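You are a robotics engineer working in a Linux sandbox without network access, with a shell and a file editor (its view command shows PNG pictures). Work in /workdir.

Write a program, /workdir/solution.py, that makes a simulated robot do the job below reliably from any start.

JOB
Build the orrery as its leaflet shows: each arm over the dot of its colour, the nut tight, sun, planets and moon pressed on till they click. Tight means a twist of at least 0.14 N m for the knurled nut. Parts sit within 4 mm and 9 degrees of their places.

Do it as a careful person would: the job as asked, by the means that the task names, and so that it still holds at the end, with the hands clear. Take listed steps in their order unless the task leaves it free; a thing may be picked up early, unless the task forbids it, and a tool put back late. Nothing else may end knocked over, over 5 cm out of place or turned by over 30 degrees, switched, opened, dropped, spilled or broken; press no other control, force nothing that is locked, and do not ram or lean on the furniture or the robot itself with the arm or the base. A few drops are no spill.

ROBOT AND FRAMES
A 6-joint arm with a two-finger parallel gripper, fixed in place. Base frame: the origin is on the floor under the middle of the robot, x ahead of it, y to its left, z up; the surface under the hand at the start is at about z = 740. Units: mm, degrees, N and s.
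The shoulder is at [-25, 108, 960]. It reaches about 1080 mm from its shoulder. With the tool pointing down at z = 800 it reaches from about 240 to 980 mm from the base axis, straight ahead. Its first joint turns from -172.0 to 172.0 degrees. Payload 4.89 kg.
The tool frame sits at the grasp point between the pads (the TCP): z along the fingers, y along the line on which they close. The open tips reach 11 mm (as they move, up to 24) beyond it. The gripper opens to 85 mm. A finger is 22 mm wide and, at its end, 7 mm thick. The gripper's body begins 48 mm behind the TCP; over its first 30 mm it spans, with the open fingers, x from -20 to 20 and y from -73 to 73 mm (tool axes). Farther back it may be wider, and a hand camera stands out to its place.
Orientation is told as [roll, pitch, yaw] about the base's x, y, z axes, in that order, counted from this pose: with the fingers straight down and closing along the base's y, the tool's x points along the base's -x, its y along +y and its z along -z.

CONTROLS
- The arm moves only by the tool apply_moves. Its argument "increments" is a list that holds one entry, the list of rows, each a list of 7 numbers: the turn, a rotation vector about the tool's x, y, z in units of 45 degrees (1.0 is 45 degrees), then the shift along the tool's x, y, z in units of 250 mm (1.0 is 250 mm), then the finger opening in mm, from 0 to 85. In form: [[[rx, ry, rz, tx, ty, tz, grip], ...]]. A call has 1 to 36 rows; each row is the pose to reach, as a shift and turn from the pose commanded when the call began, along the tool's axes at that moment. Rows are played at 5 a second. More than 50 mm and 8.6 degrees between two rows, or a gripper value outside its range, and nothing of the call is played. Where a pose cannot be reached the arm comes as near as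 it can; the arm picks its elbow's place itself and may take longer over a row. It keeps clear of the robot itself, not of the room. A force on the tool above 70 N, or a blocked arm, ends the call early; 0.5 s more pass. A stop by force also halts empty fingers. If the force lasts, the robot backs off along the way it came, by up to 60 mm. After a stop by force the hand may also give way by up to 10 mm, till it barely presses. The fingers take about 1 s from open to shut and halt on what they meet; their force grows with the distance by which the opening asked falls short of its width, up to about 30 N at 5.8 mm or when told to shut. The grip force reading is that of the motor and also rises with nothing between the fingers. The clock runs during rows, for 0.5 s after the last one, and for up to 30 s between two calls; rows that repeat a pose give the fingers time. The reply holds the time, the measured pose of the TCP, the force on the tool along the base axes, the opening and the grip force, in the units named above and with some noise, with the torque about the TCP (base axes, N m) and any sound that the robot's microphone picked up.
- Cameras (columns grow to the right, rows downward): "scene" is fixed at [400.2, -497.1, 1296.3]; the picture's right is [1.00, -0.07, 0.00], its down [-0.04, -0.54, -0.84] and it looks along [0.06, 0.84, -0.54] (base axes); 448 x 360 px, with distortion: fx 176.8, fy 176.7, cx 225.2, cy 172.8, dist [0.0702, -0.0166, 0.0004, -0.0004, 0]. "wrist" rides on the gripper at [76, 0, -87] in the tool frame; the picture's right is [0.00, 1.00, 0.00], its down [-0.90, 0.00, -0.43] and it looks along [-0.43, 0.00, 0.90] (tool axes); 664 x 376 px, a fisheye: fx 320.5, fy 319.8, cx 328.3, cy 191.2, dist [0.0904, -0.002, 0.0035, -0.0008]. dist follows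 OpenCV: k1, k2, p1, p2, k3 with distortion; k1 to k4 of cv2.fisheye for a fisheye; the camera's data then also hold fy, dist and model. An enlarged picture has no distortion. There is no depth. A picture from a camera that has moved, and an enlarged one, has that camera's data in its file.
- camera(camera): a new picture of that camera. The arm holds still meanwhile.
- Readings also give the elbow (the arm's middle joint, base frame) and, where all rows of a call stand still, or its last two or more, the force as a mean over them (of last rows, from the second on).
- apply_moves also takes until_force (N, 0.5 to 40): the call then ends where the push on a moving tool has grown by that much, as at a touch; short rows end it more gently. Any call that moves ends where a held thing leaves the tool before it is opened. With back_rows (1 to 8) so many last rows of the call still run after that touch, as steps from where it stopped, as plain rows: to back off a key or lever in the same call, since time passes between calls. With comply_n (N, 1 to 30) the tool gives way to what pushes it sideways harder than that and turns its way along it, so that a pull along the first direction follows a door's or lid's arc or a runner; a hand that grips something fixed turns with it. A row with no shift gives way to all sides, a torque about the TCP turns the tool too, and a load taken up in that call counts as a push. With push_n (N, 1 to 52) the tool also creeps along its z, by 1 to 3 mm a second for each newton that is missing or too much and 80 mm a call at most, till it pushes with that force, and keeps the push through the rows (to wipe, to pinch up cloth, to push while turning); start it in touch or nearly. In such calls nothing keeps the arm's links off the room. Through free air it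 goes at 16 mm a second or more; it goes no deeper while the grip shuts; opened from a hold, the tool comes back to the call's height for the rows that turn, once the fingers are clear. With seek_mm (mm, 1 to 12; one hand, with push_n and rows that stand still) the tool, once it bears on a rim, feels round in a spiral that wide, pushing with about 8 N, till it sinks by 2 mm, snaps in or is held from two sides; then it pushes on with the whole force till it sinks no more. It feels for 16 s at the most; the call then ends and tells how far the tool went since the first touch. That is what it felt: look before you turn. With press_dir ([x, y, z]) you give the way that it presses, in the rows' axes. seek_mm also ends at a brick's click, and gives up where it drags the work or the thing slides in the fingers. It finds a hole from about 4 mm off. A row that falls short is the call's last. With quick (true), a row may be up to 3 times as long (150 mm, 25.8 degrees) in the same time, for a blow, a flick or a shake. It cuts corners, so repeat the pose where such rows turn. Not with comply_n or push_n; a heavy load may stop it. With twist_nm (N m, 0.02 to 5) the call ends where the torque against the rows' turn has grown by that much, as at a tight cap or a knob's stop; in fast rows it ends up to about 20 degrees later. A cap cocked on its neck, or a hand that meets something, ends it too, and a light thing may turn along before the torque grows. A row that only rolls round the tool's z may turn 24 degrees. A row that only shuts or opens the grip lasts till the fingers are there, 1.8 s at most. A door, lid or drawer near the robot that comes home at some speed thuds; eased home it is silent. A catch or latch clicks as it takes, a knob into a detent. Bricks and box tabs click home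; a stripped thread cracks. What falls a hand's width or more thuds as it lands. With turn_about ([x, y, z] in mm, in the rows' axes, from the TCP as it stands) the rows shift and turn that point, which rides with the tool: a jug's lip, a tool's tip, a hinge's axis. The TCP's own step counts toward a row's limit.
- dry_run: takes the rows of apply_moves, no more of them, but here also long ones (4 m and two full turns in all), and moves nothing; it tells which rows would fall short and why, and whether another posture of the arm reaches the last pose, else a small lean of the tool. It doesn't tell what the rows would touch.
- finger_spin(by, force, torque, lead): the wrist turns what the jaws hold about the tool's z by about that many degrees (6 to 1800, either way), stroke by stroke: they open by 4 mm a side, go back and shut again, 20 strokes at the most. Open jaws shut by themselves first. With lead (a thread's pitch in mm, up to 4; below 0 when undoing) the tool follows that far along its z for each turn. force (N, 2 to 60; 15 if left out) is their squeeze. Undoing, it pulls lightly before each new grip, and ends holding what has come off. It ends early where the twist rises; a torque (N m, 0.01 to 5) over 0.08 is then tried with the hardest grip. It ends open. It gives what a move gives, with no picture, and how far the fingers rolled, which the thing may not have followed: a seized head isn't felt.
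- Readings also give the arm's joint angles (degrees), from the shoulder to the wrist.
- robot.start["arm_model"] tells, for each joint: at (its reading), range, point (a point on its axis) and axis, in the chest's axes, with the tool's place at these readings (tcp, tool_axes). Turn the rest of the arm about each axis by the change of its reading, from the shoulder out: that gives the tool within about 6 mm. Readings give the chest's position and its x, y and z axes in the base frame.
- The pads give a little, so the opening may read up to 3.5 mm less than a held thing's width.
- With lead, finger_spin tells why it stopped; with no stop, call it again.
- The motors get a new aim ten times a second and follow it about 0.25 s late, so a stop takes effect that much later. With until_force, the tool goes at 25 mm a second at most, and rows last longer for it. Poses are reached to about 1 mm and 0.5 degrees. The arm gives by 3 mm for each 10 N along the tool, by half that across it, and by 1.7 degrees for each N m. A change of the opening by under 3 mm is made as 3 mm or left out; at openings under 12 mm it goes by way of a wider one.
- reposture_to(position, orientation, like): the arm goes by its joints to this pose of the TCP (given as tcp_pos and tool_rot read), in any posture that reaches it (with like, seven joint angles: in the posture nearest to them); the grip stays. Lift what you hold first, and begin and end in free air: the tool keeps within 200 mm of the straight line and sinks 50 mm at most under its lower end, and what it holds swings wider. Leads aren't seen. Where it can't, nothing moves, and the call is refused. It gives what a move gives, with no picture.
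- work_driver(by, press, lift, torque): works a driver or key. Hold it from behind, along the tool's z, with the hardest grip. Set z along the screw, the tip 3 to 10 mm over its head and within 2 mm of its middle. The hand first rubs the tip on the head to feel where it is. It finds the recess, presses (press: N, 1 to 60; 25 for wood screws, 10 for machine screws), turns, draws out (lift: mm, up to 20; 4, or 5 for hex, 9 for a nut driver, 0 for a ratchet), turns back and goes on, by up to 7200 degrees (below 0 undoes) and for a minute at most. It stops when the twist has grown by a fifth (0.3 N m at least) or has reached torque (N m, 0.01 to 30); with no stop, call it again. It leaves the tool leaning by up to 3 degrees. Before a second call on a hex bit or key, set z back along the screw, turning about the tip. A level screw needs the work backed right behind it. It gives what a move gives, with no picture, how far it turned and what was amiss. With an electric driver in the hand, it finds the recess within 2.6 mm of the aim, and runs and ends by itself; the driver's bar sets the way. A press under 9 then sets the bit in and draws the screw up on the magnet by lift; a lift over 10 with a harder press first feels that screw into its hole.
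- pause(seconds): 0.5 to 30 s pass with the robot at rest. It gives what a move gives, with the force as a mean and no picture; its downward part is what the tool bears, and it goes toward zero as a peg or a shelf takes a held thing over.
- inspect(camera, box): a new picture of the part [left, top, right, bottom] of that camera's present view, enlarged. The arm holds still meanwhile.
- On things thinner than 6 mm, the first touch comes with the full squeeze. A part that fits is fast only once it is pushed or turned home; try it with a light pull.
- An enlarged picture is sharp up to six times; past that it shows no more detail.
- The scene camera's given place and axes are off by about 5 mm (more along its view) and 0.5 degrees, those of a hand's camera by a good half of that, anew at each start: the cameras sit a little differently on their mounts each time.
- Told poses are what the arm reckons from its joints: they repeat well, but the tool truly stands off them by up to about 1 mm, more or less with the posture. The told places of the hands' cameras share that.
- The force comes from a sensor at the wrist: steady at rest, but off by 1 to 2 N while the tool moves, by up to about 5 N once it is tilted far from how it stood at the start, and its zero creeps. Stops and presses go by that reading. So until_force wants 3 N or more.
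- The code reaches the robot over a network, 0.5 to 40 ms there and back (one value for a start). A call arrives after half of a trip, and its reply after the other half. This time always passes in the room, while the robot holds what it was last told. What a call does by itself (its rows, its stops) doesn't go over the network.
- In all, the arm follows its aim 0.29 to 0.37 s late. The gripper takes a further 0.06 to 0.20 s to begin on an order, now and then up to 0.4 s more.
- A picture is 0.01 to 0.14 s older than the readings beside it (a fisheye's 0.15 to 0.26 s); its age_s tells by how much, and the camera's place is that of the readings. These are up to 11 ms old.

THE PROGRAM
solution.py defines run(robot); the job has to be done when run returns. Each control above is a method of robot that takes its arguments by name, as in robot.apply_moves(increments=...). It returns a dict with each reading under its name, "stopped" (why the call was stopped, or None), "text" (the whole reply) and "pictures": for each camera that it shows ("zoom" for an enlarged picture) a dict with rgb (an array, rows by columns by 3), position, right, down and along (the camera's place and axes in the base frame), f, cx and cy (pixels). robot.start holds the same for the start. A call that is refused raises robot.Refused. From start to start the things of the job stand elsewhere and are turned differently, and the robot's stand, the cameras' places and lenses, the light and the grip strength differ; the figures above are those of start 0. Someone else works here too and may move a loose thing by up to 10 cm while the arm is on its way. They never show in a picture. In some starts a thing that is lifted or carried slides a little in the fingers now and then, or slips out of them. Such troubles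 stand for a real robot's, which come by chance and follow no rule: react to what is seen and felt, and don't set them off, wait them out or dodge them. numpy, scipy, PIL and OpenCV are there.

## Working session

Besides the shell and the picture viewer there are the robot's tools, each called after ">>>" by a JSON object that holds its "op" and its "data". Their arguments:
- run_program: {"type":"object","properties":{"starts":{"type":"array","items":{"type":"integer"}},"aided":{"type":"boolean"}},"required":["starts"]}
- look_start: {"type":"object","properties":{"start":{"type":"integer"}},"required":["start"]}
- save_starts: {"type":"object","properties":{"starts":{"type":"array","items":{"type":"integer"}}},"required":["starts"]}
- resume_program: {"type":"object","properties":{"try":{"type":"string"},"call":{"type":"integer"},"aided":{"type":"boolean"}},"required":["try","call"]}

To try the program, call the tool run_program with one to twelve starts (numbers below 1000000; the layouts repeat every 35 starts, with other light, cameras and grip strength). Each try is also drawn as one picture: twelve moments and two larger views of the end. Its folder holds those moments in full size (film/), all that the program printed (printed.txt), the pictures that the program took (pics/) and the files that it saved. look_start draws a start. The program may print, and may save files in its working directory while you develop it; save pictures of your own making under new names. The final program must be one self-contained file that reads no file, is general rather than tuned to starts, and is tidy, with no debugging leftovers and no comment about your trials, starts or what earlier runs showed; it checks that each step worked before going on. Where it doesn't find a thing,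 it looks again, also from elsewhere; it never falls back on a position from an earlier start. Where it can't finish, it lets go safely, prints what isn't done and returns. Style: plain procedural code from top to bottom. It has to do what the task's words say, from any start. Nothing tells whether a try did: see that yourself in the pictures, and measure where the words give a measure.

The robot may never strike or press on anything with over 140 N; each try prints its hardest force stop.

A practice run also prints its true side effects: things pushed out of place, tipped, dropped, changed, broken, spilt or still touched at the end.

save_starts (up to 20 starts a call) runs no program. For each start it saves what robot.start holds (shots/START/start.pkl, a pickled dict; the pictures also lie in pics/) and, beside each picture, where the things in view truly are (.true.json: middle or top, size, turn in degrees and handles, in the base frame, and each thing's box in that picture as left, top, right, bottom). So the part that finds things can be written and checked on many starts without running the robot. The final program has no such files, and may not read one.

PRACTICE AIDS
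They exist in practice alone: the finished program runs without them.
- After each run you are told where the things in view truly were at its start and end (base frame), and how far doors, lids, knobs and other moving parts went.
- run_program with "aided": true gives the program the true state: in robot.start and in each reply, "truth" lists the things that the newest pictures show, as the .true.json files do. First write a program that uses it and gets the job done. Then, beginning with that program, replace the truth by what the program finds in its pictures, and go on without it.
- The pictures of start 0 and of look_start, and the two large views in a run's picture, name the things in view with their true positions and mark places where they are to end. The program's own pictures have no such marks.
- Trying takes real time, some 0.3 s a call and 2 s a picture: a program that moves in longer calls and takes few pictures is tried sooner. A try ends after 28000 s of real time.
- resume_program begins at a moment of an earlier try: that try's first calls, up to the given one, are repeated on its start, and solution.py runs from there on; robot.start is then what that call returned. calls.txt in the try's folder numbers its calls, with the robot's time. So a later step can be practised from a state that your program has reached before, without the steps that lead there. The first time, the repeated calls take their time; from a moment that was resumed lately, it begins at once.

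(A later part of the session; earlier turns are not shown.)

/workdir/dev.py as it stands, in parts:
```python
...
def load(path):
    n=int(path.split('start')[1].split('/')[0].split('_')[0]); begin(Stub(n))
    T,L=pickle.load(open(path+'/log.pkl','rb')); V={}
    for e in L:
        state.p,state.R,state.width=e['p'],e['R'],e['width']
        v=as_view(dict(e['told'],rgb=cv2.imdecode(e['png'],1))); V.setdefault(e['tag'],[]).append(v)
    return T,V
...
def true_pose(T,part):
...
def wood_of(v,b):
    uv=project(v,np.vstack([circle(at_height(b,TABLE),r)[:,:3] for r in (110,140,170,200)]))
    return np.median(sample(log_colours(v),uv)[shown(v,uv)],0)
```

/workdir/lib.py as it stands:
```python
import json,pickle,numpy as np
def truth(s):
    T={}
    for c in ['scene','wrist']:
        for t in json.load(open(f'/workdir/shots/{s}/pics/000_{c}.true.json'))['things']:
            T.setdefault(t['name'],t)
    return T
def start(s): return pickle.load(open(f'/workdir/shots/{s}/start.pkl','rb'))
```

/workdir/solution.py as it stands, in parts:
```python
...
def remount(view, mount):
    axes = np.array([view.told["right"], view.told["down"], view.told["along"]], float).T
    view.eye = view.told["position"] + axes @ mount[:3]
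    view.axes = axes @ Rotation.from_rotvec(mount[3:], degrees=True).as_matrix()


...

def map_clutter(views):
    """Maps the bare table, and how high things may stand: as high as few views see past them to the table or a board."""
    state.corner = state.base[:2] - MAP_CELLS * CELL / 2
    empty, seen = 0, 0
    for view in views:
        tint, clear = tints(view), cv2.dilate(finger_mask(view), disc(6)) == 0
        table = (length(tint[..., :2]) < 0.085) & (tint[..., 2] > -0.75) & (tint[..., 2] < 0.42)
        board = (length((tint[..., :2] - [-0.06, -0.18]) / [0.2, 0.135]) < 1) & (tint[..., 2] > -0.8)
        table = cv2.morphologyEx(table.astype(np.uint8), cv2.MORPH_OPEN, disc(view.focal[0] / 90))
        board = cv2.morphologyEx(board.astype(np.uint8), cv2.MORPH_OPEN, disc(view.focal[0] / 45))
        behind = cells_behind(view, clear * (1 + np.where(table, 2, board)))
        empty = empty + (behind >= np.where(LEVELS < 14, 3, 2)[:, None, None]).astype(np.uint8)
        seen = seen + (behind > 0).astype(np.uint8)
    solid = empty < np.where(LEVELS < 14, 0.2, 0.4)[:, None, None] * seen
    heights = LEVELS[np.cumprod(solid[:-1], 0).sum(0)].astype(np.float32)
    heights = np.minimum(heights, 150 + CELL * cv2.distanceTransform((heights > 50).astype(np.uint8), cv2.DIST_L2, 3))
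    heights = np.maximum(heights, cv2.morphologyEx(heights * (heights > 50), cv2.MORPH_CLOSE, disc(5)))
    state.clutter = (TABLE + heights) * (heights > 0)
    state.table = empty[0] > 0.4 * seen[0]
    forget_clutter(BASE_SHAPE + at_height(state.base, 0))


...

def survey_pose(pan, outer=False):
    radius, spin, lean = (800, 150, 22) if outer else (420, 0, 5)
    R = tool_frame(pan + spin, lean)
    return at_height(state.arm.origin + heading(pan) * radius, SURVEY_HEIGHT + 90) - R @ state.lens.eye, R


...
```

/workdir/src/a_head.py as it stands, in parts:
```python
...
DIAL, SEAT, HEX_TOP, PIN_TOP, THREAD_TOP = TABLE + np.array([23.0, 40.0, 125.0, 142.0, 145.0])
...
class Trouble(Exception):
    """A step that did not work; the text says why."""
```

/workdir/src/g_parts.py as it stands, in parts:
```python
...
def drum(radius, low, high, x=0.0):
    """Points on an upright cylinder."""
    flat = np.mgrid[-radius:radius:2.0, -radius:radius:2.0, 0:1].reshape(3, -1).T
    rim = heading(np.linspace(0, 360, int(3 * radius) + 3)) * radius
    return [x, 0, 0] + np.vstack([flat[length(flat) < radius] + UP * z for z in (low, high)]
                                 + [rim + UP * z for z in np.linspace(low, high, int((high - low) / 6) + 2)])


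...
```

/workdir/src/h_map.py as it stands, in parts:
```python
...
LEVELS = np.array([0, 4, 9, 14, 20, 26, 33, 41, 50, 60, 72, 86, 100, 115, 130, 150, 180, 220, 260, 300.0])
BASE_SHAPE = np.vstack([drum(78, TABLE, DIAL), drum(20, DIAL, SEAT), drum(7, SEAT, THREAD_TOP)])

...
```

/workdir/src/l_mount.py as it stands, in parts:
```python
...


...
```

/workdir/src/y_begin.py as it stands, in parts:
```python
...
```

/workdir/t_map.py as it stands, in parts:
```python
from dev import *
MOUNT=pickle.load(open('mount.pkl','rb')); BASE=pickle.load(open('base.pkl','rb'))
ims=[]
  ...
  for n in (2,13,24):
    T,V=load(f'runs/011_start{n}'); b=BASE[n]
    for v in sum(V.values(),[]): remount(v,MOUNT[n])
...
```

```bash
    """Enlarged pictures of a place from two sides that nothing hides it from."""
    maps, options, views = obstacles(without), [], []
    for yaw in pan_of(point) + np.arange(-135, 136, 22.5):
        for lean in (0, 10, -12, -24):
            for farther in (0, 70):
                p, R = viewing_pose(point, 250 + 0.7 * radius + farther, yaw, lean)
                if within_reach(p, R):
                    sight = unit(camera_at(p, R).eye - point)
                    ray = point + sight * np.arange(16, 200, 4.0)[:, None]
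                    hidden = (maps[1][1][cells(ray)] > ray[:, 2]).sum()
                    cost = 3 * crowding(maps, p, R, hand_shape(round(state.grip))) + min(hidden, 6) + 0.03 * abs(lean) + farther / 100
                    options.append(Record(pose=(p, R), sight=sight, cost=cost, roll=posture(p, R).joints[5]))
    while options and len(views) < 2:
        roll = posture(*state.aim).joints[5]
        best = min(options, key=lambda option: option.cost + abs(option.roll - roll) / 300)
        approach(*best.pose)
        views.append(close_view(point, radius))
        for option in options:
            option.cost += 0.3 * max(0.0, 34 - angle_between(option.sight, best.sight))
    return views


def look_for(part, at, axes):
    """Looks closely for a part near this pose, and notes its pose if it is there."""
    points = cloud(part, at, axes)
    middle = (points.min(0) + points.max(0)) / 2 if part.kind == "arm" else at
    radius = max(length(points - middle)[np.argsort(points[:, 2]) >= 0].max() if part.kind != "arm" else part.posts[-1] / 2 + 13, 25) + 25
    views = look_at(at_height(middle, max(at[2], TABLE) + 6), radius, part)
    for sighting in sightings(views, part, middle, radius)[:2] if views else []:
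        fit = fit_sphere(views, part, sighting.at) if part.kind == "sphere" else fit_ring(views, part, sighting.at, sighting.yaw)
        note(part.name, views, lambda v: part_outline(part, fit[0], fit[1], v.eye), fit[2], fit[0], angle_between(fit[1][:, 2], UP)) #dbg
        if fit[2] > 0.58:
            part.at, part.axes = fit[:2]
            forget_clutter(cloud(part, part.at, part.axes))
            return True
    note(part.name + ' not there', views, None, at) #dbg
    return False


def locate(part):
    """Finds a loose part: where it was last seen, round about there, or anywhere on the table."""
    if part.at is not None:
        last = part.at
        if look_for(part, last, part.axes):
            return
        part.at = None
        radius = 170 + 0.5 * getattr(part, "reach", 0)
        views = look_at(at_height(last, TABLE + 10), radius)
        if views and any(look_for(part, one.at, turn(UP, one.yaw)) for one in sightings(views, part, last, radius)[:2]):
            return
    for fresh in (False, True):
        if fresh:
            survey()
            part.at = None
        if any(look_for(part, one.at, turn(UP, one.yaw)) for one in likely_places(part)[:2 + 2 * fresh]):
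            return
    raise Trouble(f"the {part.name} is not to be seen")


def see_held():
    """Measures from a picture how the held part sits in the fingers."""
    part = state.held
    at, axes = held_pose()
    view = close_view(at + axes[:, 2] * (part.height if part.kind != "sphere" else -3), 33)
    aside = unit(np.cross(at - view.eye, state.R[:, 1]))
    starts = [(at + aside * shift, turn(state.R[:, 1], angle) @ axes)
              for shift in np.arange(-10, 10.1, 1.0) for angle in (0, -10, 10, -20, 20, -30, 30)]
    scores = edge_score(view, np.array([part_outline(part, *start, view.eye) for start in starts]), 5.0)
    fits = [fit_part([view], part, *start, [3, 0.5, 3, 4, 12, 6], frame=state.R) for start in ((at, axes), starts[scores.argmax()])]
    at, axes, quality = fits[int(fits[1][2] > fits[0][2] + 0.05)]
    note('held', [view], lambda v: part_outline(part, at, axes, v.eye), quality, state.R.T @ (at - held_pose()[0]), Rotation.from_matrix(state.R.T @ axes @ state.hold[1].T).as_rotvec(degrees=True)) #dbg
    if quality < 0.45:
        raise Trouble(f"the {part.name} does not sit in the fingers as it should")
    state.hold = state.R.T @ (at - state.p), state.R.T @ axes


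E
python - <<'E'
s=open('/workdir/src/j_find.py').read()
s=s.replace('''    points = cloud(part, at, axes)
    middle = (points.min(0) + points.max(0)) / 2 if part.kind == "arm" else at
    radius = max(length(points - middle)[np.argsort(points[:, 2]) >= 0].max() if part.kind != "arm" else part.posts[-1] / 2 + 13, 25) + 25
''','''    out = part.reach / 2 if part.kind == "arm" else 0.0
    middle, radius = at + axes[:, 0] * out, 50 + 0.8 * out
''')
open('/workdir/src/j_find.py','w').write(s)
s=open('/workdir/src/f_base.py').read()
old=s[s.index('def read_dots'):s.index('def fit_mount')]
new='''def dot_costs(views, place):
    """For each dot of a dial, how badly each colour fits it."""
    dots = at_height(place, DIAL) + heading(place[2] + 60 * np.arange(6)) * DOT_CIRCLE
    samples = [tints_at(views, circle(dot, 5.0, count=12)[:, :3]) for dot in dots]
    return [np.minimum(colour_costs(one), 4.0) if len(one) else np.zeros(6) for one in samples]


def read_dots(views, place):
    """The bearing of each colour's dot, counted from the dial's yaw."""
    return {list(ARMS)[colour]: 60.0 * k for k, colour in zip(*linear_sum_assignment(dot_costs(views, place)))}


'''
open('/workdir/src/f_base.py','w').write(s.replace(old,new))
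E
cat > src/k_grip.py <<'E'
# ---------------------------------------------------------------- taking and setting down
# A grasp has the tool's pose, the width held, the opening beforehand, and a cost.

def ring_grasp(part, at, yaw, lean):
    """An arm is taken by the hub with one finger over its bar, the gear and the nut by the rim."""
    R, slope = tool_frame(yaw, lean), np.radians(abs(lean))
    offset = 7.0 if part.kind == "gear" and lean else 0.0
    tips = 5.2 + 2.5 * np.tan(slope) if part.kind == "arm" else 2.0 + (11 - offset) * np.sin(slope)
    p = at_height(at, rest_level(at[2]) + tips) + R[:, 0] * np.sign(lean) * offset - R[:, 2] * tip_reach(part.width)
    return Record(p=p, R=R, width=part.width, cost=abs(lean) / 40)


def ball_grasp(part, at, axes, yaw, lean, inset=11.0):
    """The pads on the ball, at most inset from their lower long edge, with the fingers just clear of the ground."""
    R, cos, sin = tool_frame(yaw, lean), np.cos(np.radians(lean)), abs(np.sin(np.radians(lean)))
    room = at[2] - rest_level(cloud(part, at, axes)[:, 2].min()) - 1.3
    inset = min(inset, room / (cos + sin)) if lean else inset
    deep = min((room - inset * sin) / cos, 0.8 * part.radius, 8.0)
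    p = at + R[:, 2] * (deep - tip_reach(part.width)) + R[:, 0] * np.copysign(11 - inset, lean)
    return Record(p=p, R=R, width=part.width, cost=abs(lean) / 40 + max(0.0, 4 - min(deep, inset)))


def rest_level(z):
    """The height of what a thing rests on, given its lowest point as measured."""
    return TABLE if z < TABLE + 2.5 else z


def all_grasps(part, at, axes):
    """The grasps with the fingers more or less upright."""
    if part.kind == "arm":
        return [ring_grasp(part, at, bearing(axes[:, 0]) + side, lean) for side in (90, -90) for lean in (0, 12, -12, 24, -24)]
    if part.kind != "sphere":
        return [ring_grasp(part, at, yaw, lean) for yaw in range(0, 360, 15) for lean in (0, 18, -18, -32)]
    if angle_between(axes[:, 2], UP) < 20:
        return [ball_grasp(part, at, axes, yaw, lean) for yaw in range(0, 360, 15) for lean in (0, 18, -18, -32)]
    grasps = []
    for off in (0, -15, 15, -30, 30):
        for side in (0, 180):
            for lean, inset in ((0, 11), (0, 5), (0, 17), (15, 11), (-15, 11), (30, 11), (-30, 11), (45, 11), (-42, 11)):
                grasps.append(ball_grasp(part, at, axes, bearing(axes[:, 2]) + side + off, lean, inset))
                grasps[-1].cost += abs(off) / 15 * (3 if part.brim else 1) + 0.5 * (inset != 11)
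    return grasps


def leaning_grasps(part, at, axes):
    """Grasps of a lying sphere from which the hand can turn it upright without meeting the table."""
    grasps = []
    for final in (38, 30, 45):
        grasps.append(ball_grasp(part, at, axes, bearing(axes[:, 2]), angle_between(axes[:, 2], UP) - final))
        grasps[-1].cost += abs(final - 38) / 20 - abs(angle_between(axes[:, 2], UP) - final) / 40
    return grasps


def best_grasp(part, grasps, maps, more_cost=None):
    """The grasp that is freest of other things, or None if none is within reach."""
    rated = []
    for grasp in grasps:
        if within_reach(grasp.p, grasp.R):
            grasp.cost += 5 * sum(length(p - grasp.p) < 15 and angle_between(R[:, 0], grasp.R[:, 0]) < 25 for p, R in part.failed)
            costs = {spare: crowding(maps, grasp.p, grasp.R, hand_shape(round(grasp.width), round(grasp.width + spare))) + fee
                     for spare, fee in ((11, 0.0), (6, 1.2))}
            spare = min(costs, key=costs.get)
            grasp.opening, grasp.cost = max(grasp.width + spare, 15), grasp.cost + costs[spare]
            rated.append(grasp)
    best = None
    for grasp in sorted(rated, key=lambda one: one.cost):
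        if best is None or grasp.cost < best.cost:
            grasp.cost += more_cost(grasp) if more_cost else 0.0
            best = grasp if best is None or grasp.cost < best.cost else best
    return best if best and best.cost < np.inf else None


def take(part, grasp):
    print('take', part.name, 'cost %.1f lean %.0f' % (grasp.cost, angle_between(grasp.R[:, 2], -UP)), grasp.opening, grasp.p) #dbg
    part.failed.append((grasp.p, grasp.R))
    state.grip = grasp.opening
    approach(grasp.p, grasp.R)
    set_grip(0)
    if not -4.5 < state.width - grasp.width < 3.0:
        print('width', state.width) #dbg
        set_grip(grasp.opening)
        raise Trouble(f"the fingers did not close on the {part.name}")
    part.failed.pop()
    state.held, state.hold = part, (state.R.T @ (part.at - state.p), state.R.T @ part.axes)
    move(state.p + UP * 20, step=7)


def let_go():
    part = state.held
    part.at, part.axes = held_pose()
    state.held = None
    set_grip(state.width + 12)


def on_table(part, spot, axes):
    """Where a part with these axes is when it rests on a spot of the table."""
    return at_height(spot, TABLE - cloud(part, np.zeros(3), axes)[:, 2].min())


def resting_axes(part, upright):
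    """The held part's axes, turned the least way to how it is to rest on the table."""
    axes = held_pose()[1]
    if upright or part.kind != "sphere":
        return swing(axes[:, 2], UP) @ axes
    return swing(axes[:, 2], turn(UP, bearing(axes[:, 2]) - bearing(part.axes[:, 2])) @ part.axes[:, 2]) @ axes


def plan_setting_down(part, upright, next_cost):
    """A free spot and a turn in which to set the held part down, so that it is easy to take next."""
    maps, axes, best = obstacles(part), resting_axes(part, upright), Record(cost=np.inf)
    body = np.vstack([hand_shape(round(state.width), round(state.width + 12)), cloud(part, *state.hold)[::3]])
    roll = posture(*state.aim).joints[5]
    for i, spot in enumerate(free_spots(part, 42 if part.kind == "sphere" else 55)):
        for yaw in range(0, 360, 20):
            turned = turn(UP, yaw) @ axes
            at = on_table(part, spot, turned)
            p, R = pose_for(state.hold, at, turned)
            if within_reach(p, R):
                cost = 0.06 * i + abs(posture(p, R).joints[5] - roll) / 500 + crowding(maps, p + UP * 2, R, body)
                if cost < best.cost:
                    cost += next_cost(at, turned)
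                    best = Record(cost=cost, at=at, axes=turned) if cost < best.cost else best
        if best.cost < 0.06 * i + 0.8:
            break
    if best.cost == np.inf:
        raise Trouble(f"there is no room to set the {part.name} down")
    print('set down', part.name, 'cost %.1f' % best.cost, best.at) #dbg
    return best


def set_down(upright, next_cost):
    """Sets the held part on a free spot of the table and lets go of it."""
    part = state.held
    plan = plan_setting_down(part, upright, next_cost)
    approach(*pose_for(state.hold, plan.at + UP * 22, plan.axes))
    see_held()
    axes = held_pose()[1]
    p, R = pose_for(state.hold, plan.at, swing(axes[:, 2], plan.axes[:, 2]) @ axes)
    if not reachable(p, R) or crowding(obstacles(part)[:1], p + UP * 2, R, hand_shape(round(state.width))) > 0:
        p, R = pose_for(state.hold, on_table(part, plan.at, axes), axes)
    move(p + UP * 14, R)
    if move(p - UP * 4, R, step=2, until_force=3):
        state.table[cells(plan.at)] = False
        raise Trouble("the table was not felt under the part")
    print('touch', state.p - p) #dbg
    if state.p[2] > p[2] + 6:
        raise Trouble("something stands where the part was to be set down")
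    let_go()


E
cat > src/l_mount.py <<'E'
# ---------------------------------------------------------------- getting a part ready

def before(part):
    """The names of the parts that are mounted before this one."""
    names = list(state.parts)
    return names[:names.index(part.name)]


def plan_mounting(part, hold, maps):
    """The axes in which a part, held so, is best mounted, with the cost of that."""
    at, axes = mounted_pose(part)
    at = at + UP * GEAR_DROP * (part.kind == "gear")
    body, best = hand_shape(round(part.width), round(part.width + 10)), Record(cost=np.inf)
    for yaw in range(0, 360, {"arm": 360, "gear": 60}.get(part.kind, 20)):
        p, R = pose_for(hold, at, turn(UP, yaw) @ axes)
        roll = posture(p, R).joints[5]
        if reachable(p, R, 15) and reachable(at_height(p, TABLE + 215), R, 6) and (part.kind == "arm" or abs(roll) < 120):
            cost = crowding(maps[:1], p, R, body) + 0.15 * crowding(maps[1:], p, R, body) + abs(roll) / 1000
            best = Record(cost=cost, axes=turn(UP, yaw) @ axes) if cost < best.cost else best
    return best


def mounting_grasp(part, at, axes, maps):
    """The best grasp in which a part can be both taken and mounted."""
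    grasps = [grasp for grasp in all_grasps(part, at, axes) if part.kind != "nut" or grasp.R[2, 2] < -0.999]
    return best_grasp(part, grasps, maps, lambda grasp: plan_mounting(part, (grasp.R.T @ (at - grasp.p), grasp.R.T @ axes), maps).cost)


def is_lying(part, axes):
    return part.kind == "sphere" and angle_between(axes[:, 2], UP) > 20


def next_grasp(part, at, axes, maps):
    """The grasp that brings a part on: to stand it up if it lies, else to mount it."""
    if is_lying(part, axes):
        return best_grasp(part, leaning_grasps(part, at, axes), maps[0])
    return mounting_grasp(part, at, axes, maps[1])


def cost_of(grasp):
    return grasp.cost if grasp else 1000.0


def make_ready(part):
    """Stands a part up and moves it into the clear as needed. Gives the grasp in which to mount it."""
    for moves in range(5):
        locate(part)
        maps = obstacles(part), obstacles(part, before(part))
        grasp, lying = next_grasp(part, part.at, part.axes, maps), is_lying(part, part.axes)
        easy = best_grasp(part, all_grasps(part, part.at, part.axes), maps[0]) if cost_of(grasp) > 4.5 else None
        print('ready?', part.name, 'lying' * lying, '%.1f %.1f' % (cost_of(grasp), cost_of(easy))) #dbg
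        if cost_of(easy) + 2.5 < cost_of(grasp) and moves < 3:
            take(part, easy)
            set_down(not lying, lambda at, axes: 0.0 if part.kind == "sphere" and not lying else cost_of(next_grasp(part, at, axes, maps)))
        elif grasp is None:
            break
        elif lying:
            take(part, grasp)
            set_down(True, lambda at, axes: 0.0)
        else:
            return grasp
    raise Trouble(f"there is no way to take the {part.name} for mounting")


def make_room(part):
    """Moves a ring away now if the parts mounted before it will leave no room to take it."""
    if part.at is None or cost_of(mounting_grasp(part, part.at, part.axes, obstacles(part, before(part)))) > 4.5:
        make_ready(part)


# ---------------------------------------------------------------- mounting

GEAR_DROP = 40.0


def mounted_axes(part):
    """The axes in which the held part is to go on the orrery."""
    plan = plan_mounting(part, state.hold, obstacles(part))
    print('mount plan', part.name, plan.cost) #dbg
    if plan.cost > 30:
        raise Trouble(f"there is no room to mount the {part.name} as it is held")
    return plan.axes


def line_up_ring(part):
    """Brings the held ring over the column. Gives the tool's pose for any height of the ring's underside."""
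    axes = mounted_axes(part)
    R = pose_for(state.hold, part.at, axes)[1]
    lean = np.degrees(np.arcsin(R[2, 0]))
    dial = at_height(state.base, DIAL)
    approach(*viewing_pose(dial, 315, bearing(R[:, 1]) - 90, lean, 18))
    yaw = state.base[2]
    check_base(close_view(dial, 72))
    axes = turn(UP, state.base[2] - yaw) @ axes
    approach(*pose_for(state.hold, at_height(state.base, THREAD_TOP + 14), axes))
    see_held()
    return lambda z: pose_for(state.hold, at_height(state.base, z), axes)


def mount_ring(part):
    """Slides the gear or an arm down the hexagonal column."""
    take(part, make_ready(part))
    pose_at = line_up_ring(part)
    move(*pose_at(THREAD_TOP + 8))
    if not move(*pose_at(HEX_TOP + 3), step=5, until_force=6):
        raise Trouble(f"the {part.name} did not go over the thread")
    goal = part.seat + GEAR_DROP * (part.kind == "gear")
    for wiggle in (0, 3, -3, 6, -6):
        if wiggle:
            at, axes = held_pose()
            move(*pose_for(state.hold, at_height(state.base, HEX_TOP + 2), turn(UP, wiggle) @ pose_at(0)[1] @ state.hold[1]), step=3)
        stand(5, push_n=6, comply_n=2, press_dir=-UP)
        print('enter', held_pose()[0][2] - HEX_TOP, state.force) #dbg
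        if held_pose()[0][2] < HEX_TOP - 4:
            break
    else:
        raise Trouble(f"the {part.name} did not go on the column")
    if part.kind == "gear":
        move(at_height(state.p, state.p[2] + goal - held_pose()[0][2]), step=4, comply_n=2)
    for push in (8, 8, 15) * (part.kind == "arm"):
        stand(int(np.clip((held_pose()[0][2] - goal) / 3 + 6, 6, 34)), push_n=push, comply_n=2, press_dir=-UP)
        print('push', held_pose()[0][2] - goal, state.force) #dbg
        if held_pose()[0][2] < goal + 1.5:
            break
    if held_pose()[0][2] > goal + 4:
        raise Trouble(f"the {part.name} stuck on the column")
    let_go()
    part.mounted, (part.at, part.axes) = True, mounted_pose(part)


def mount_nut(part):
    """Sets the nut on the thread and turns it till it is tight."""
    take(part, make_ready(part))
    pose_at = line_up_ring(part)
    move(*pose_at(THREAD_TOP + 4))
    stand(12, push_n=5, comply_n=2)
    print('nut', held_pose()[0][2], state.force) #dbg
    if held_pose()[0][2] > THREAD_TOP - 4:
        stand(10, push_n=8, seek_mm=3)
        print('nut seek', held_pose()[0][2], state.reply['text'][-200:]) #dbg
    if held_pose()[0][2] > THREAD_TOP - 4:
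        raise Trouble("the nut did not go on the thread")
    state.held, R, p = None, state.R, state.p
    for _ in range(8):
        take_readings(state.robot.finger_spin(by=720, force=20, torque=0.22, lead=1.0))
        state.grip = state.width
        print('spin', held_pose()[0][2], state.reply['stopped']) #dbg
        if state.reply["stopped"]:
            break
        move(at_height(p, state.p[2]), R)
    part.at = at_height(state.base, held_pose()[0][2])
    if "torque" not in (state.reply["stopped"] or "") or part.at[2] > part.seat + 3.5:
        raise Trouble("the nut did not come tight on the arms")
    part.mounted = True


def pin_outline(part, top, eye):
    if part.name == "sun":
        return placed(top_outline(state.parts["nut"]), top - UP * (THREAD_TOP - state.parts["nut"].seat), np.eye(3))
    collar = circle(top - UP * PIN_LENGTH, 6.0)
    return np.vstack([collar, rod_sides(top - UP * 1.5, top - UP * 6, 2.0, eye, 6), circle(top, 1.35, count=12)])


def find_pin(part, R):
    """Measures the top of a sphere's pin from either side of the tool's mounting orientation."""
    top, views = pin_place(part), []
    yaw, lean = bearing(R[:, 1]) - 90, np.degrees(np.arcsin(R[2, 0]))
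    for side in (45, -45):
        poses = [viewing_pose(top, 190, yaw + side, min(lean, 0) - more, 6) for more in (0, 10, 20)]
        approach(*next((pose for pose in poses if reachable(*pose, 10)), poses[-1]))
        views.append(close_view(top - UP * 6, 28))
    top = top + best_shift(views[0], pin_outline(part, top, views[0].eye), 8)[0]
    top, quality = fit_outline(views, lambda x, view: pin_outline(part, x, view.eye), top, (2.0, 1.2, 0.6, 0.3))
    note('pin', views, lambda v: pin_outline(part, top, v.eye), quality, top - pin_place(part)) #dbg
    if quality < 0.5:
        dial = at_height(state.base, DIAL)
        approach(*viewing_pose(dial, 340, pan_of(dial), 0, 15))
        check_base(close_view(dial, 72))
        raise Trouble(f"the pin for the {part.name} is not where it should be")
    return top


def press_home(part, top):
    """Presses on the ball with the shut fingertips till it clicks."""
    crown = top + UP * (part.stem + part.radius)
    R = state.R if state.R[2, 2] < -0.99 else swing(state.R[:, 2], -UP) @ state.R
    p = crown - R[:, 2] * tip_reach(0)
    move(at_height(state.p, p[2] + 12))
    move(p + UP * 12, R)
    set_grip(0)
    move(p - UP * 10, R, step=3, until_force=4)
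    for push in (12, 20, 28, 36, 44, 52):
        stand(6, push_n=push, press_dir=-UP)
        print('press', push, state.p - p, state.force, state.heard) #dbg
        if "snap" in state.heard:
            break
    move(p + UP * 15, R, step=8)


def mount_sphere(part):
    """Puts a sphere on its pin and presses it on till it clicks."""
    take(part, make_ready(part))
    R = pose_for(state.hold, part.at, mounted_axes(part))[1]
    top = find_pin(part, R)
    approach(*pose_for(state.hold, top + UP * (part.stem + 15), R @ state.hold[1]))
    see_held()
    axes = swing(held_pose()[1][:, 2], UP) @ held_pose()[1]
    move(*pose_for(state.hold, top + UP * (part.stem + 3), axes))
    state.heard = ""
    stand(8, push_n=6, comply_n=2, press_dir=-UP)
    print('on pin', held_pose()[0] - UP * part.stem - top, state.force, state.heard) #dbg
    if held_pose()[0][2] - part.stem > top[2] - 2.5:
        stand(10, push_n=8, seek_mm=2, press_dir=-UP)
        print('seek', held_pose()[0] - UP * part.stem - top, state.reply['text'][-200:]) #dbg
    if held_pose()[0][2] - part.stem > top[2] - 2.5:
        raise Trouble(f"the {part.name} did not go on its pin")
    let_go()
    if "snap" not in state.heard:
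        press_home(part, top)
    if "snap" not in state.heard:
        raise Trouble(f"the {part.name} did not click")
    part.mounted, (part.at, part.axes) = True, mounted_pose(part)


E
cat > src/y_begin.py <<'E'
# ---------------------------------------------------------------- the job

def begin(robot):
    state.robot, state.mount, state.held, state.heard = robot, np.zeros(6), None, ""
    take_readings(robot.start)
    state.grip = min(85.0, state.width)
    state.arm, state.lens = read_arm_model(robot.start), read_camera(robot.start)
    state.parts = make_parts()


def free_hand():
    """After a mishap: sets down what is held, and opens the fingers."""
    for _ in range(2):
        try:
            if state.held:
                set_down(not is_lying(state.held, held_pose()[1]), lambda at, axes: 0.0)
        except Trouble as trouble:
            print(f"Setting down: {trouble}.")
    if state.held:
        let_go()
    if state.grip < 20:
        move(state.p + UP * 15)
        set_grip(25)


def attempt(step, part, tries):
    """Does a step with a part, again if it goes wrong. Tells whether it is done."""
    for _ in range(tries):
        try:
            step(part)
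            return True
        except (Trouble, state.robot.Refused) as trouble:
            print(f"{part.name.capitalize()}: {trouble}.")
            free_hand()
    return False


def build():
    find_base()
    survey()
    spheres = [part for part in state.parts.values() if part.kind == "sphere"]
    rings = [part for part in state.parts.values() if part.kind != "sphere"]
    awkward = [part for part in reversed(spheres) if not attempt(make_ready, part, 1)]
    for part in awkward:
        attempt(make_ready, part, 3)
    for part in rings[1:]:
        attempt(make_room, part, 3)
    for part in rings:
        if not attempt(mount_nut if part.kind == "nut" else mount_ring, part, 5):
            return
    for part in spheres:
        attempt(mount_sphere, part, 5)


E
cat > main.py <<'E'
def run(robot):
    robot = Spy(robot) #dbg
    begin(robot)
    try:
        build()
    except (Trouble, robot.Refused) as trouble:
        print(f"Stopped: {trouble}.")
    rise_to_survey()
    missing = [name for name, part in state.parts.items() if not part.mounted]
    print("Not mounted: " + ", ".join(missing) + "." if missing else "The orrery is built.")
E
cat > devlog.py <<'E'
import time, builtins
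np.set_printoptions(precision=1,suppress=True,linewidth=200)
LOGF=open('log.txt','w')
def print(*a):
    n=getattr(getattr(state,'robot',None),'n',0)
    s=' '.join(('%.2f'%x if isinstance(x,float) else str(x)) for x in a)
    LOGF.write(f'{n} {s}\n'); LOGF.flush()
    if s[:1].isupper() or s[:2]=='!!': builtins.print(n,s)
class Spy:
    def __init__(s,r): s.r=r; s.n=0; s.start=r.start; s.Refused=r.Refused
    def __getattr__(s,k):
        f=getattr(s.r,k)
        def g(**a):
            x=f(**a); s.n+=1
            if isinstance(x,dict):
                if x.get('stopped') and 'as much as was asked' not in x['stopped'] and 'torque asked' not in x['stopped']: print('!!' if 'seek_mm' not in a else 'stop',x['stopped'][:150],x['tcp_pos'],x['grip_width'])
                if x.get('heard'): print('heard' if x['heard']=='snap' else '!! heard',x['heard'])
                if 'out of reach' in x.get('text',''): print('!! out of reach',x['tcp_pos'])
            return x
        return g
def note(tag,views,outline,*a):
    print('see',tag,*a)
    ims=[]
    for v in views:
        im=v.rgb.copy()
        if outline:
            o=outline(v)
            for u in project(v,o[o[:,6]>0,:3]):
                if np.all(np.abs(u)<5000): cv2.circle(im,(int(u[0]*16),int(u[1]*16)),28,(0,255,255),-1,cv2.LINE_AA,4)
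        ims.append(cv2.resize(im,(500,500),interpolation=cv2.INTER_AREA))
    if ims: cv2.imwrite(f"n{state.robot.n:04d}_{tag.replace(' ','_')}.jpg",np.hstack(ims)[:,:,::-1])
E
cat > build.py <<'E'
"""build.py [final|main.py]: src/[a-y]_*.py (+ devlog) + main.py -> solution.py"""
import sys,glob
final=sys.argv[1:]==['final']
s=''.join(open(f).read() for f in sorted(glob.glob('src/[a-y]_*.py')))
if not final: s+=open('devlog.py').read()
s+=open(sys.argv[1] if sys.argv[1:] and not final else 'main.py').read()
if final: s=''.join(l for l in s.splitlines(True) if not l.rstrip().endswith('#dbg'))
open('solution.py','w').write(s)
E
sed -i 's/^class Stub/def note(*a): pass\nclass Stub/' dev.py
python build.py && python -c "import solution" && rm -f log.txt; cat fake.py | head -60
```

```text
"""kinematic stand-in: python3 fake.py start ; checks rows and reach, black pictures"""
import sys,runpy,numpy as np
from lib import *
from scipy.spatial.transform import Rotation as Rot
class Fake:
    class Refused(Exception): pass
    def __init__(s,n,M):
        s.start=start(n); s.start['truth']=list(truth(n).values()); s.M=M
        s.p=np.array(s.start['tcp_pos']); s.R=Rot.from_euler('xyz',s.start['tool_rot'],degrees=True).as_matrix()@np.diag([-1.,1,-1]); s.g=85; s.t=0;s.n=0
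    def rep(s): return dict(tcp_pos=s.p,tool_rot=Rot.from_matrix(s.R@np.diag([-1.,1,-1])).as_euler('xyz',degrees=True),grip_width=s.g,ft_force=[0,0,0],stopped=None,text='')
    def apply_moves(s,increments,**k):
        p0,R0=s.p,s.R; assert len(increments[0])<=36
        for r in increments[0]:
            r=np.array(r); p=p0+R0@r[3:6]*250; R=R0@Rot.from_rotvec(r[:3]*45,degrees=True).as_matrix()
            assert np.linalg.norm(p-s.p)<50 and np.degrees(Rot.from_matrix(s.R.T@R).magnitude())<8.6
            if not s.M['reachable'](p,R,0): print('unreachable',p.round(),s.M['posture'](p,R).joints.round())
            s.p,s.R,s.g=p,R,r[6]; s.t+=.2
        return s.rep()
    def camera(s,camera): s.n+=1; return dict(pictures={'wrist':s.start['pictures']['wrist']})
    def inspect(s,camera,box): s.n+=1; return dict(pictures={'zoom':s.start['pictures']['wrist']})
if __name__=='__main__':
    import os; src=os.path.abspath('solution.py'); os.chdir('/tmp')
    for n in map(int,sys.argv[1:]):
        M={}; exec(open(src).read(),M); f=Fake(n,M); M['run'](f); print(n,'ok',round(f.t),f.n)
```

```bash
cd /workdir && cat > fake.py <<'E'
"""planner check with oracle perception on the saved surveys: python fake.py N.."""
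import sys,os,pickle,time,numpy as np,cv2
from scipy.spatial.transform import Rotation as Rot
import dev; from lib import *
MOUNT=pickle.load(open('mount.pkl','rb')); BASE=pickle.load(open('base.pkl','rb')); SRC=open('solution.py').read()
class Fake:
    class Refused(Exception): pass
    def __init__(s,n,M):
        s.start=start(n); s.M=M; s.p=np.array(s.start['tcp_pos']); s.R=Rot.from_euler('xyz',s.start['tool_rot'],degrees=True).as_matrix()@np.diag([-1.,1,-1]); s.g=85; s.t=0; s.pics=0; s.target=None
    def rep(s,stop=None,**k): return dict(tcp_pos=s.p,tool_rot=Rot.from_matrix(s.R@np.diag([-1.,1,-1])).as_euler('xyz',degrees=True),grip_width=s.g,ft_force=[0,0,0],stopped=stop,text='',**k)
    def apply_moves(s,increments,**k):
        M=s.M; S=M['state']; p0,R0=s.p,s.R; assert len(increments[0])<=36
        for r in increments[0]:
            r=np.array(r); p=p0+R0@r[3:6]*250; R=R0@Rot.from_rotvec(r[:3]*45,degrees=True).as_matrix()
            assert np.linalg.norm(p-s.p)<50 and np.degrees(Rot.from_matrix(s.R.T@R).magnitude())<8.6,(p,s.p)
            if not M['reachable'](p,R,0): print('unreachable',p.round(),M['posture'](p,R).joints.round())
            s.p,s.R=p,R; s.t+=.2; s.g=r[6] if r[6] or s.target is None else s.target.width
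            if S.held and k.get('until_force')==3 and (M['cloud'](S.held,*S.hold)@R.T+p)[:,2].min()<740: return s.rep('as much as was asked')
        if 'push_n' in k and S.held:
            s.p=s.p+[0,0,max(-80,M['mounted_pose'](S.held)[0][2]-(s.p+s.R@S.hold[0])[2])]; return s.rep(heard='snap')
        return s.rep()
    def finger_spin(s,**k): s.g=41; return s.rep('the twist at the wrist rose to the torque asked for')
for n in map(int,sys.argv[1:]):
    os.chdir('/workdir'); T,V=dev.load(f'runs/011_start{n}'); os.chdir('/tmp')
    M={}; exec(compile(SRC,'/workdir/solution.py','exec'),M); f=Fake(n,M); S=M['state']; b=BASE[n]
    for v in sum(V.values(),[]): dev.remount(v,MOUNT[n])
    def find_base(): S.base=b[[0,1,3]]; S.wood=dev.wood_of(V['wide'][2],b); S.dots=M['read_dots'](V['base'],S.base)
    def survey():
        M['rise_to_survey'](); M['map_clutter'](V['wide']+V['survey']); M['move'](*M['survey_pose'](M['pan_of'](b[:3])))
        for p in S.parts.values(): p.at,p.axes=dev.true_pose(T,p); M['forget_clutter'](M['cloud'](p,p.at,p.axes))
    def cv(*a): f.pics+=1
    def locate(p): M['look_at'](p.at+[0,0,6],50,p); f.target=p
    def find_pin(p,R): return M['pin_place'](p)
    M.update(find_base=find_base,survey=survey,close_view=cv,locate=locate,see_held=cv,check_base=lambda v:None,find_pin=find_pin)
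    t0=time.time(); M['run'](f); print(n,'ok sim',round(f.t),'pics',f.pics,'real',round(time.time()-t0)); os.system(f'cp /tmp/log.txt /tmp/log{n}.txt')
E
python fake.py 3 && grep -E 'take|set down|mount plan' /tmp/log3.txt
```

```text
Traceback (most recent call last):
  File "/workdir/fake.py", line 35, in <module>
    t0=time.time(); M['run'](f); print(n,'ok sim',round(f.t),'pics',f.pics,'real',round(time.time()-t0)); os.system(f'cp /tmp/log.txt /tmp/log{n}.txt')
                    ~~~~~~~~^^^
  File "/workdir/solution.py", line 1684, in run
    build()
    ~~~~~^^
  File "/workdir/solution.py", line 1637, in build
    awkward = [part for part in reversed(spheres) if not attempt(make_ready, part, 1)]
                                                         ~~~~~~~^^^^^^^^^^^^^^^^^^^^^
  File "/workdir/solution.py", line 1624, in attempt
    step(part)
    ~~~~^^^^^^
  File "/workdir/solution.py", line 1421, in make_ready
    print('ready?', part.name, 'lying' * lying, '%.1f %.1f' % (cost_of(grasp), cost_of(easy))) #dbg
                               ~~~~~~~~^~~~~~~
TypeError: can't multiply sequence by non-int of type 'numpy.bool'
```

```bash
cd /workdir && sed -i "s/'lying' \* lying/'lying' * bool(lying)/" src/l_mount.py && wc -l src/*.py && python build.py && python fake.py 3 && grep -E 'take|set down|mount plan' /tmp/log3.txt
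```

```text
   39 src/a_head.py
   47 src/b_geom.py
  123 src/c_arm.py
   95 src/d_cam.py
  196 src/e_fit.py
  101 src/f_base.py
  231 src/g_parts.py
  129 src/h_map.py
   69 src/i_move.py
  190 src/j_find.py
  150 src/k_grip.py
  224 src/l_mount.py
   54 src/y_begin.py
 1648 total
585 The orrery is built.
3 ok sim 1056 pics 173 real 190
5 take sun cost 27.0 lean 0 47.00 [707.6 239.5 771.9]
9 set down sun cost 1.0 [540.4 103.4 757.3]
16 take sun cost 0.4 lean 60 47.00 [539.7  90.7 763.5]
20 set down sun cost 0.1 [540.4 103.4 767.6]
31 take orange planet cost 21.8 lean 39 41.00 [626.3 -97.7 767.3]
35 set down orange planet cost 0.1 [636.4 103.4 764.6]
44 take red planet cost 4.5 lean 0 27.00 [752.3 -60.3 765.7]
48 set down red planet cost 0.6 [780.4 -64.6 748.3]
55 take red planet cost 0.4 lean 44 27.00 [780.7 -73.7 766.5]
59 set down red planet cost 0.3 [780.4 -64.6 757.6]
68 take blue planet cost 0.3 lean 31 32.00 [925.6 124.7 767.8]
72 set down blue planet cost 0.7 [888.4 139.4 760.1]
81 take moon cost 0.0 lean 0 23.00 [826.4 256.1 765.9]
85 set down moon cost 0.8 [828.4 211.4 746.5]
93 take moon cost 1.7 lean 50 23.00 [824.  200.9 765.5]
97 set down moon cost 0.3 [828.4 211.4 755.6]
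107 take green planet cost 17.4 lean 0 31.00 [911.   71.2 765.6]
111 set down green planet cost 0.7 [600.4  55.4 749.9]
119 take green planet cost 0.0 lean 40 31.00 [597.6  48.2 767. ]
123 set down green planet cost 0.3 [600.4  55.4 759.6]
132 take black planet cost 0.5 lean 0 25.00 [720.2 361.3 765.8]
136 set down black planet cost 0.5 [708.4 523.4 747.4]
144 take black planet cost 1.1 lean 47 25.00 [701.4 530.9 766. ]
148 set down black planet cost 0.2 [708.4 523.4 756.6]
158 take purple arm cost 0.0 lean 0 37.00 [502.4 336.4 769.2]
162 set down purple arm cost 13.4 [480.4 355.4 740. ]
170 take purple arm cost 0.0 lean 0 37.00 [480.4 355.4 769.2]
174 set down purple arm cost 13.4 [480.4 355.4 740. ]
182 take purple arm cost 0.0 lean 0 37.00 [480.4 355.4 769.2]
186 set down purple arm cost 13.4 [480.4 355.4 740. ]
196 take orange arm cost 0.0 lean 0 37.00 [493.4 490.9 769.2]
200 set down orange arm cost 12.8 [468.4 463.4 740. ]
207 take orange arm cost 0.0 lean 0 37.00 [468.4 463.4 769.2]
211 set down orange arm cost 12.8 [468.4 463.4 740. ]
218 take orange arm cost 0.0 lean 0 37.00 [468.4 463.4 769.2]
222 set down orange arm cost 12.8 [468.4 463.4 740. ]
232 take red arm cost 0.3 lean 12 37.00 [397.2 531.1 769.2]
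236 set down red arm cost 12.8 [456.4 535.4 740. ]
243 take red arm cost 0.0 lean 0 37.00 [456.4 535.4 769.2]
247 set down red arm cost 12.8 [456.4 535.4 740. ]
254 take red arm cost 0.0 lean 0 37.00 [456.4 535.4 769.2]
258 set down red arm cost 12.8 [456.4 535.4 740. ]
268 take black arm cost 0.0 lean 0 37.00 [792.  310.2 769.2]
272 set down black arm cost 0.8 [648.4 547.4 740. ]
281 take gear cost 0.5 lean 18 65.00 [ 685.7 -114.7  764.7]
285 mount plan gear 0.08
294 take purple arm cost 0.0 lean 0 37.00 [480.4 355.4 769.2]
298 set down purple arm cost 13.4 [480.4 355.4 740. ]
306 take purple arm cost 0.0 lean 0 37.00 [480.4 355.4 769.2]
310 set down purple arm cost 13.4 [480.4 355.4 740. ]
318 take purple arm cost 0.0 lean 0 37.00 [480.4 355.4 769.2]
322 set down purple arm cost 13.4 [480.4 355.4 740. ]
330 take purple arm cost 13.3 lean 24 37.00 [488.1 349.4 768.2]
334 mount plan purple arm 12.71
345 take orange arm cost 0.0 lean 0 37.00 [468.4 463.4 769.2]
349 set down orange arm cost 12.8 [468.4 463.4 740. ]
357 take orange arm cost 0.0 lean 0 37.00 [468.4 463.4 769.2]
361 set down orange arm cost 12.8 [468.4 463.4 740. ]
369 take orange arm cost 0.0 lean 0 37.00 [468.4 463.4 769.2]
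373 set down orange arm cost 12.8 [468.4 463.4 740. ]
381 take orange arm cost 12.8 lean 24 37.00 [463.4 471.8 768.2]
385 mount plan orange arm 12.17
396 take red arm cost 0.0 lean 0 37.00 [456.4 535.4 769.2]
400 set down red arm cost 12.8 [516.4 451.4 740. ]
409 take red arm cost 0.0 lean 0 37.00 [516.4 451.4 769.2]
413 set down red arm cost 12.8 [516.4 451.4 740. ]
422 take red arm cost 0.0 lean 0 37.00 [516.4 451.4 769.2]
426 set down red arm cost 12.8 [516.4 451.4 740. ]
435 take red arm cost 12.7 lean 0 37.00 [516.4 451.4 769.2]
439 mount plan red arm 12.65
449 take blue arm cost 2.4 lean 24 37.00 [401.5 273.4 768.2]
453 mount plan blue arm 1.77
464 take green arm cost 1.7 lean 0 37.00 [749.3 477.2 769.2]
468 mount plan green arm 1.73
478 take black arm cost 0.7 lean 0 37.00 [648.4 547.4 769.2]
482 mount plan black arm 0.72
493 take nut cost 1.0 lean 0 38.00 [586.  513.  765.9]
497 mount plan nut 0.97
505 take black planet cost 0.2 lean 0 25.00 [708.4 523.4 773.5]
509 mount plan black planet 0.24
515 take green planet cost 0.2 lean 0 31.00 [600.4  55.4 773.9]
519 mount plan green planet 0.24
525 take moon cost 0.7 lean 0 23.00 [828.4 211.4 773.3]
529 mount plan moon 0.71
535 take blue planet cost 0.2 lean 0 32.00 [888.4 139.4 774.4]
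539 mount plan blue planet 0.24
546 take red planet cost 0.4 lean 0 27.00 [780.4 -64.6 773.6]
550 mount plan red planet 0.38
556 take orange planet cost 0.1 lean 0 41.00 [636.4 103.4 778.3]
560 mount plan orange planet 0.06
566 take purple planet cost 0.1 lean 0 51.00 [581.  155.  774.3]
570 mount plan purple planet 0.07
576 take sun cost 0.0 lean 0 47.00 [540.4 103.4 780.7]
580 mount plan sun 0.03
```

```bash
cd /workdir && python - <<'E'
s=open('src/h_map.py').read()
s=s.replace("drum(7, SEAT, THREAD_TOP)])","drum(3, SEAT, THREAD_TOP)])")
open('src/h_map.py','w').write(s)
s=open('src/l_mount.py').read()
s=s.replace('''def make_ready(part):
    """Stands a part up and moves it into the clear as needed. Gives the grasp in which to mount it."""''','''def make_ready(part, dearest=np.inf):
    """Stands a part up and moves it into the clear as needed. Gives the grasp in which to mount it."""''')
s=s.replace('''        if cost_of(easy) + 2.5 <''','''        if min(cost_of(grasp), cost_of(easy)) > dearest:
            raise Trouble("it is hemmed in, so others go first")
        if cost_of(easy) + 2.5 <''')
open('src/l_mount.py','w').write(s)
s=open('src/y_begin.py').read()
s=s.replace("if not attempt(make_ready, part, 1)]","if not attempt(lambda one: make_ready(one, 10), part, 1)]")
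open('src/y_begin.py','w').write(s)
E
python build.py && python -m cProfile -o /tmp/prof fake.py 2 && grep -E 'take' /tmp/log2.txt | cut -d' ' -f3-8 | tr '\n' ';'; python - <<'E'
import pstats; pstats.Stats('/tmp/prof').sort_stats('cumtime').print_stats(22)
E
```

```text
335 The orrery is built.
2 ok sim 645 pics 105 real 38
sun cost 0.8 lean 19 47.00;orange planet cost 3.6 lean 0;orange planet cost 0.0 lean 39;red planet cost 0.4 lean 44;blue planet cost 0.0 lean 0;blue planet cost 0.0 lean 38;moon cost 0.0 lean 0 23.00;moon cost 1.7 lean 50 23.00;green planet cost 0.8 lean 33;black planet cost 1.7 lean 30;black planet cost 1.1 lean 47;gear cost 0.2 lean 0 65.00;purple arm cost 1.7 lean 24;orange arm cost 3.3 lean 24;red arm cost 1.4 lean 0;blue arm cost 1.2 lean 0;green arm cost 1.2 lean 0;black arm cost 0.4 lean 0;nut cost 0.8 lean 0 38.00;black planet cost 0.2 lean 0;green planet cost 0.7 lean 18;moon cost 0.7 lean 0 23.00;blue planet cost 0.2 lean 0;red planet cost 0.4 lean 0;orange planet cost 0.1 lean 0;purple planet cost 0.9 lean 18;sun cost 0.0 lean 0 47.00;Fri Jan  1 22:10:09 2027    /tmp/prof

         22010391 function calls (21993708 primitive calls) in 40.723 seconds

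   Ordered by: cumulative time
   List reduced from 2731 to 22 due to restriction <22>

   ncalls  tottime  percall  cumtime  percall filename:lineno(function)
    542/1    0.008    0.000   40.724   40.724 {built-in method builtins.exec}
        1    0.001    0.001   40.724   40.724 fake.py:1(<module>)
        1    0.000    0.000   38.394   38.394 /workdir/solution.py:1682(run)
        1    0.000    0.000   38.358   38.358 /workdir/solution.py:1634(build)
       31    0.000    0.000   34.394    1.109 /workdir/solution.py:1622(attempt)
       24    0.006    0.000   30.239    1.260 /workdir/solution.py:1414(make_ready)
        8    0.000    0.000   18.047    2.256 /workdir/solution.py:1639(<lambda>)
    68653    3.447    0.000   16.961    0.000 /workdir/solution.py:107(posture)
      119    0.049    0.000   15.667    0.132 /workdir/solution.py:1274(best_grasp)
       31    0.001    0.000   14.429    0.465 /workdir/solution.py:1393(mounting_grasp)
      108    0.002    0.000   14.362    0.133 /workdir/solution.py:1403(next_grasp)
      477    0.123    0.000   11.592    0.024 /workdir/solution.py:1379(plan_mounting)
    17190    3.813    0.000   11.451    0.001 /workdir/solution.py:933(crowding)
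      461    0.009    0.000   11.307    0.025 /workdir/solution.py:1396(<lambda>)
       35    0.003    0.000   10.345    0.296 fake.py:32(locate)
       35    0.104    0.003   10.342    0.295 /workdir/solution.py:1145(look_at)
        8    0.001    0.000    9.551    1.194 /workdir/solution.py:1572(mount_sphere)
    30832    0.379    0.000    8.345    0.000 /workdir/solution.py:128(reachable)
      132    0.008    0.000    7.662    0.058 /workdir/solution.py:1022(approach)
      132    0.008    0.000    6.847    0.052 /workdir/solution.py:1006(fly)
        7    0.000    0.000    4.815    0.688 /workdir/solution.py:1472(mount_ring)
```

>>> {"op": "run_program", "data": {"starts": [3]}}

```text
start 3: the program ran to its end; ended at 2611 s after 1180 calls; force stops 0; side effects: none; picture: runs/018_start3/film.png
truly, at the start (base frame, mm): orrery base middle [637.0, 283.0, 812.0], turned -45.0 degrees; gear wheel middle [686.0, -115.0, 745.0], turned -147.0 degrees; purple arm middle [524.0, 403.0, 786.0], turned 72.0 degrees; orange arm middle [442.0, 460.0, 780.0], turned -149.0 degrees; red arm middle [429.0, 570.0, 774.0], turned 45.0 degrees; blue arm middle [443.0, 236.0, 768.0], turned -32.0 degrees; green arm middle [724.0, 456.0, 762.0], turned -140.0 degrees; black arm middle [789.0, 335.0, 756.0], turned 97.0 degrees; purple planet middle [581.0, 155.0, 755.0], turned -75.0 degrees; orange planet middle [637.0, -91.0, 752.0], turned -58.0 degrees; red planet middle [743.0, -56.0, 747.0], turned 82.0 degrees; blue planet middle [927.0, 115.0, 749.0], turned -172.0 degrees; white moon middle [831.0, 255.0, 746.0], turned -103.0 degrees; black planet middle [720.0, 366.0, 746.0], turned 3.0 degrees; knurled nut middle [586.0, 513.0,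 746.0], turned -38.0 degrees; yellow sun middle [707.0, 229.0, 758.0], turned 177.0 degrees
truly, at the end (base frame, mm): orrery base middle [637.0, 283.0, 812.0], turned -46.0 degrees; gear wheel middle [637.0, 283.0, 785.0], turned -106.0 degrees; purple arm middle [656.0, 351.0, 835.0], turned 75.0 degrees; orange arm middle [679.0, 240.0, 841.0], turned -46.0 degrees; red arm middle [589.0, 272.0, 849.0], turned -166.0 degrees; blue arm middle [691.0, 296.0, 852.0], turned 13.0 degrees; green arm middle [614.0, 307.0, 860.0], turned 133.0 degrees; black arm middle [629.0, 260.0, 866.0], turned -109.0 degrees; purple planet middle [676.0, 421.0, 889.0], turned -97.0 degrees; orange planet middle [723.0, 196.0, 892.0], turned 76.0 degrees; red planet middle [539.0, 260.0, 890.0], turned 69.0 degrees; blue planet middle [720.0, 303.0, 886.0], turned -112.0 degrees; white moon middle [751.0, 310.0, 881.0], turned -60.0 degrees; green planet middle [590.0, 333.0, 888.0], turned -62.0 degrees; black planet middle [620.0, 234.0, 886.0], turned 83.0 degrees; knurled nut middle [637.0, 283.0, 869.0], turned -14.0 degrees
108 Orange planet: it is hemmed in, so others go first.
154 Blue planet: the table was not felt under the part.
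267 !! stopped in row 6: the held thing left the tool; the commanded pose is now the measured one [629.8, -68.0, 875.3] 0.00
267 Orange planet: the orange planet is no longer in the fingers.
379 Blue arm: the hand met something on its way down.
397 Green arm: the hand met something on its way down.
415 Black arm: the hand met something on its way down.
581 Red planet: the red planet did not click.
656 Red planet: the red planet is not to be seen.
715 Red planet: the red planet is not to be seen.
774 Red planet: the red planet is not to be seen.
832 Red planet: the red planet is not to be seen.
886 Purple planet: the purple planet did not click.
969 Purple planet: the purple planet is not to be seen.
1025 Purple planet: the purple planet is not to be seen.
1089 Purple planet: the purple planet is not to be seen.
1153 Purple planet: the purple planet is not to be seen.
1180 Not mounted: red planet, purple planet.
```

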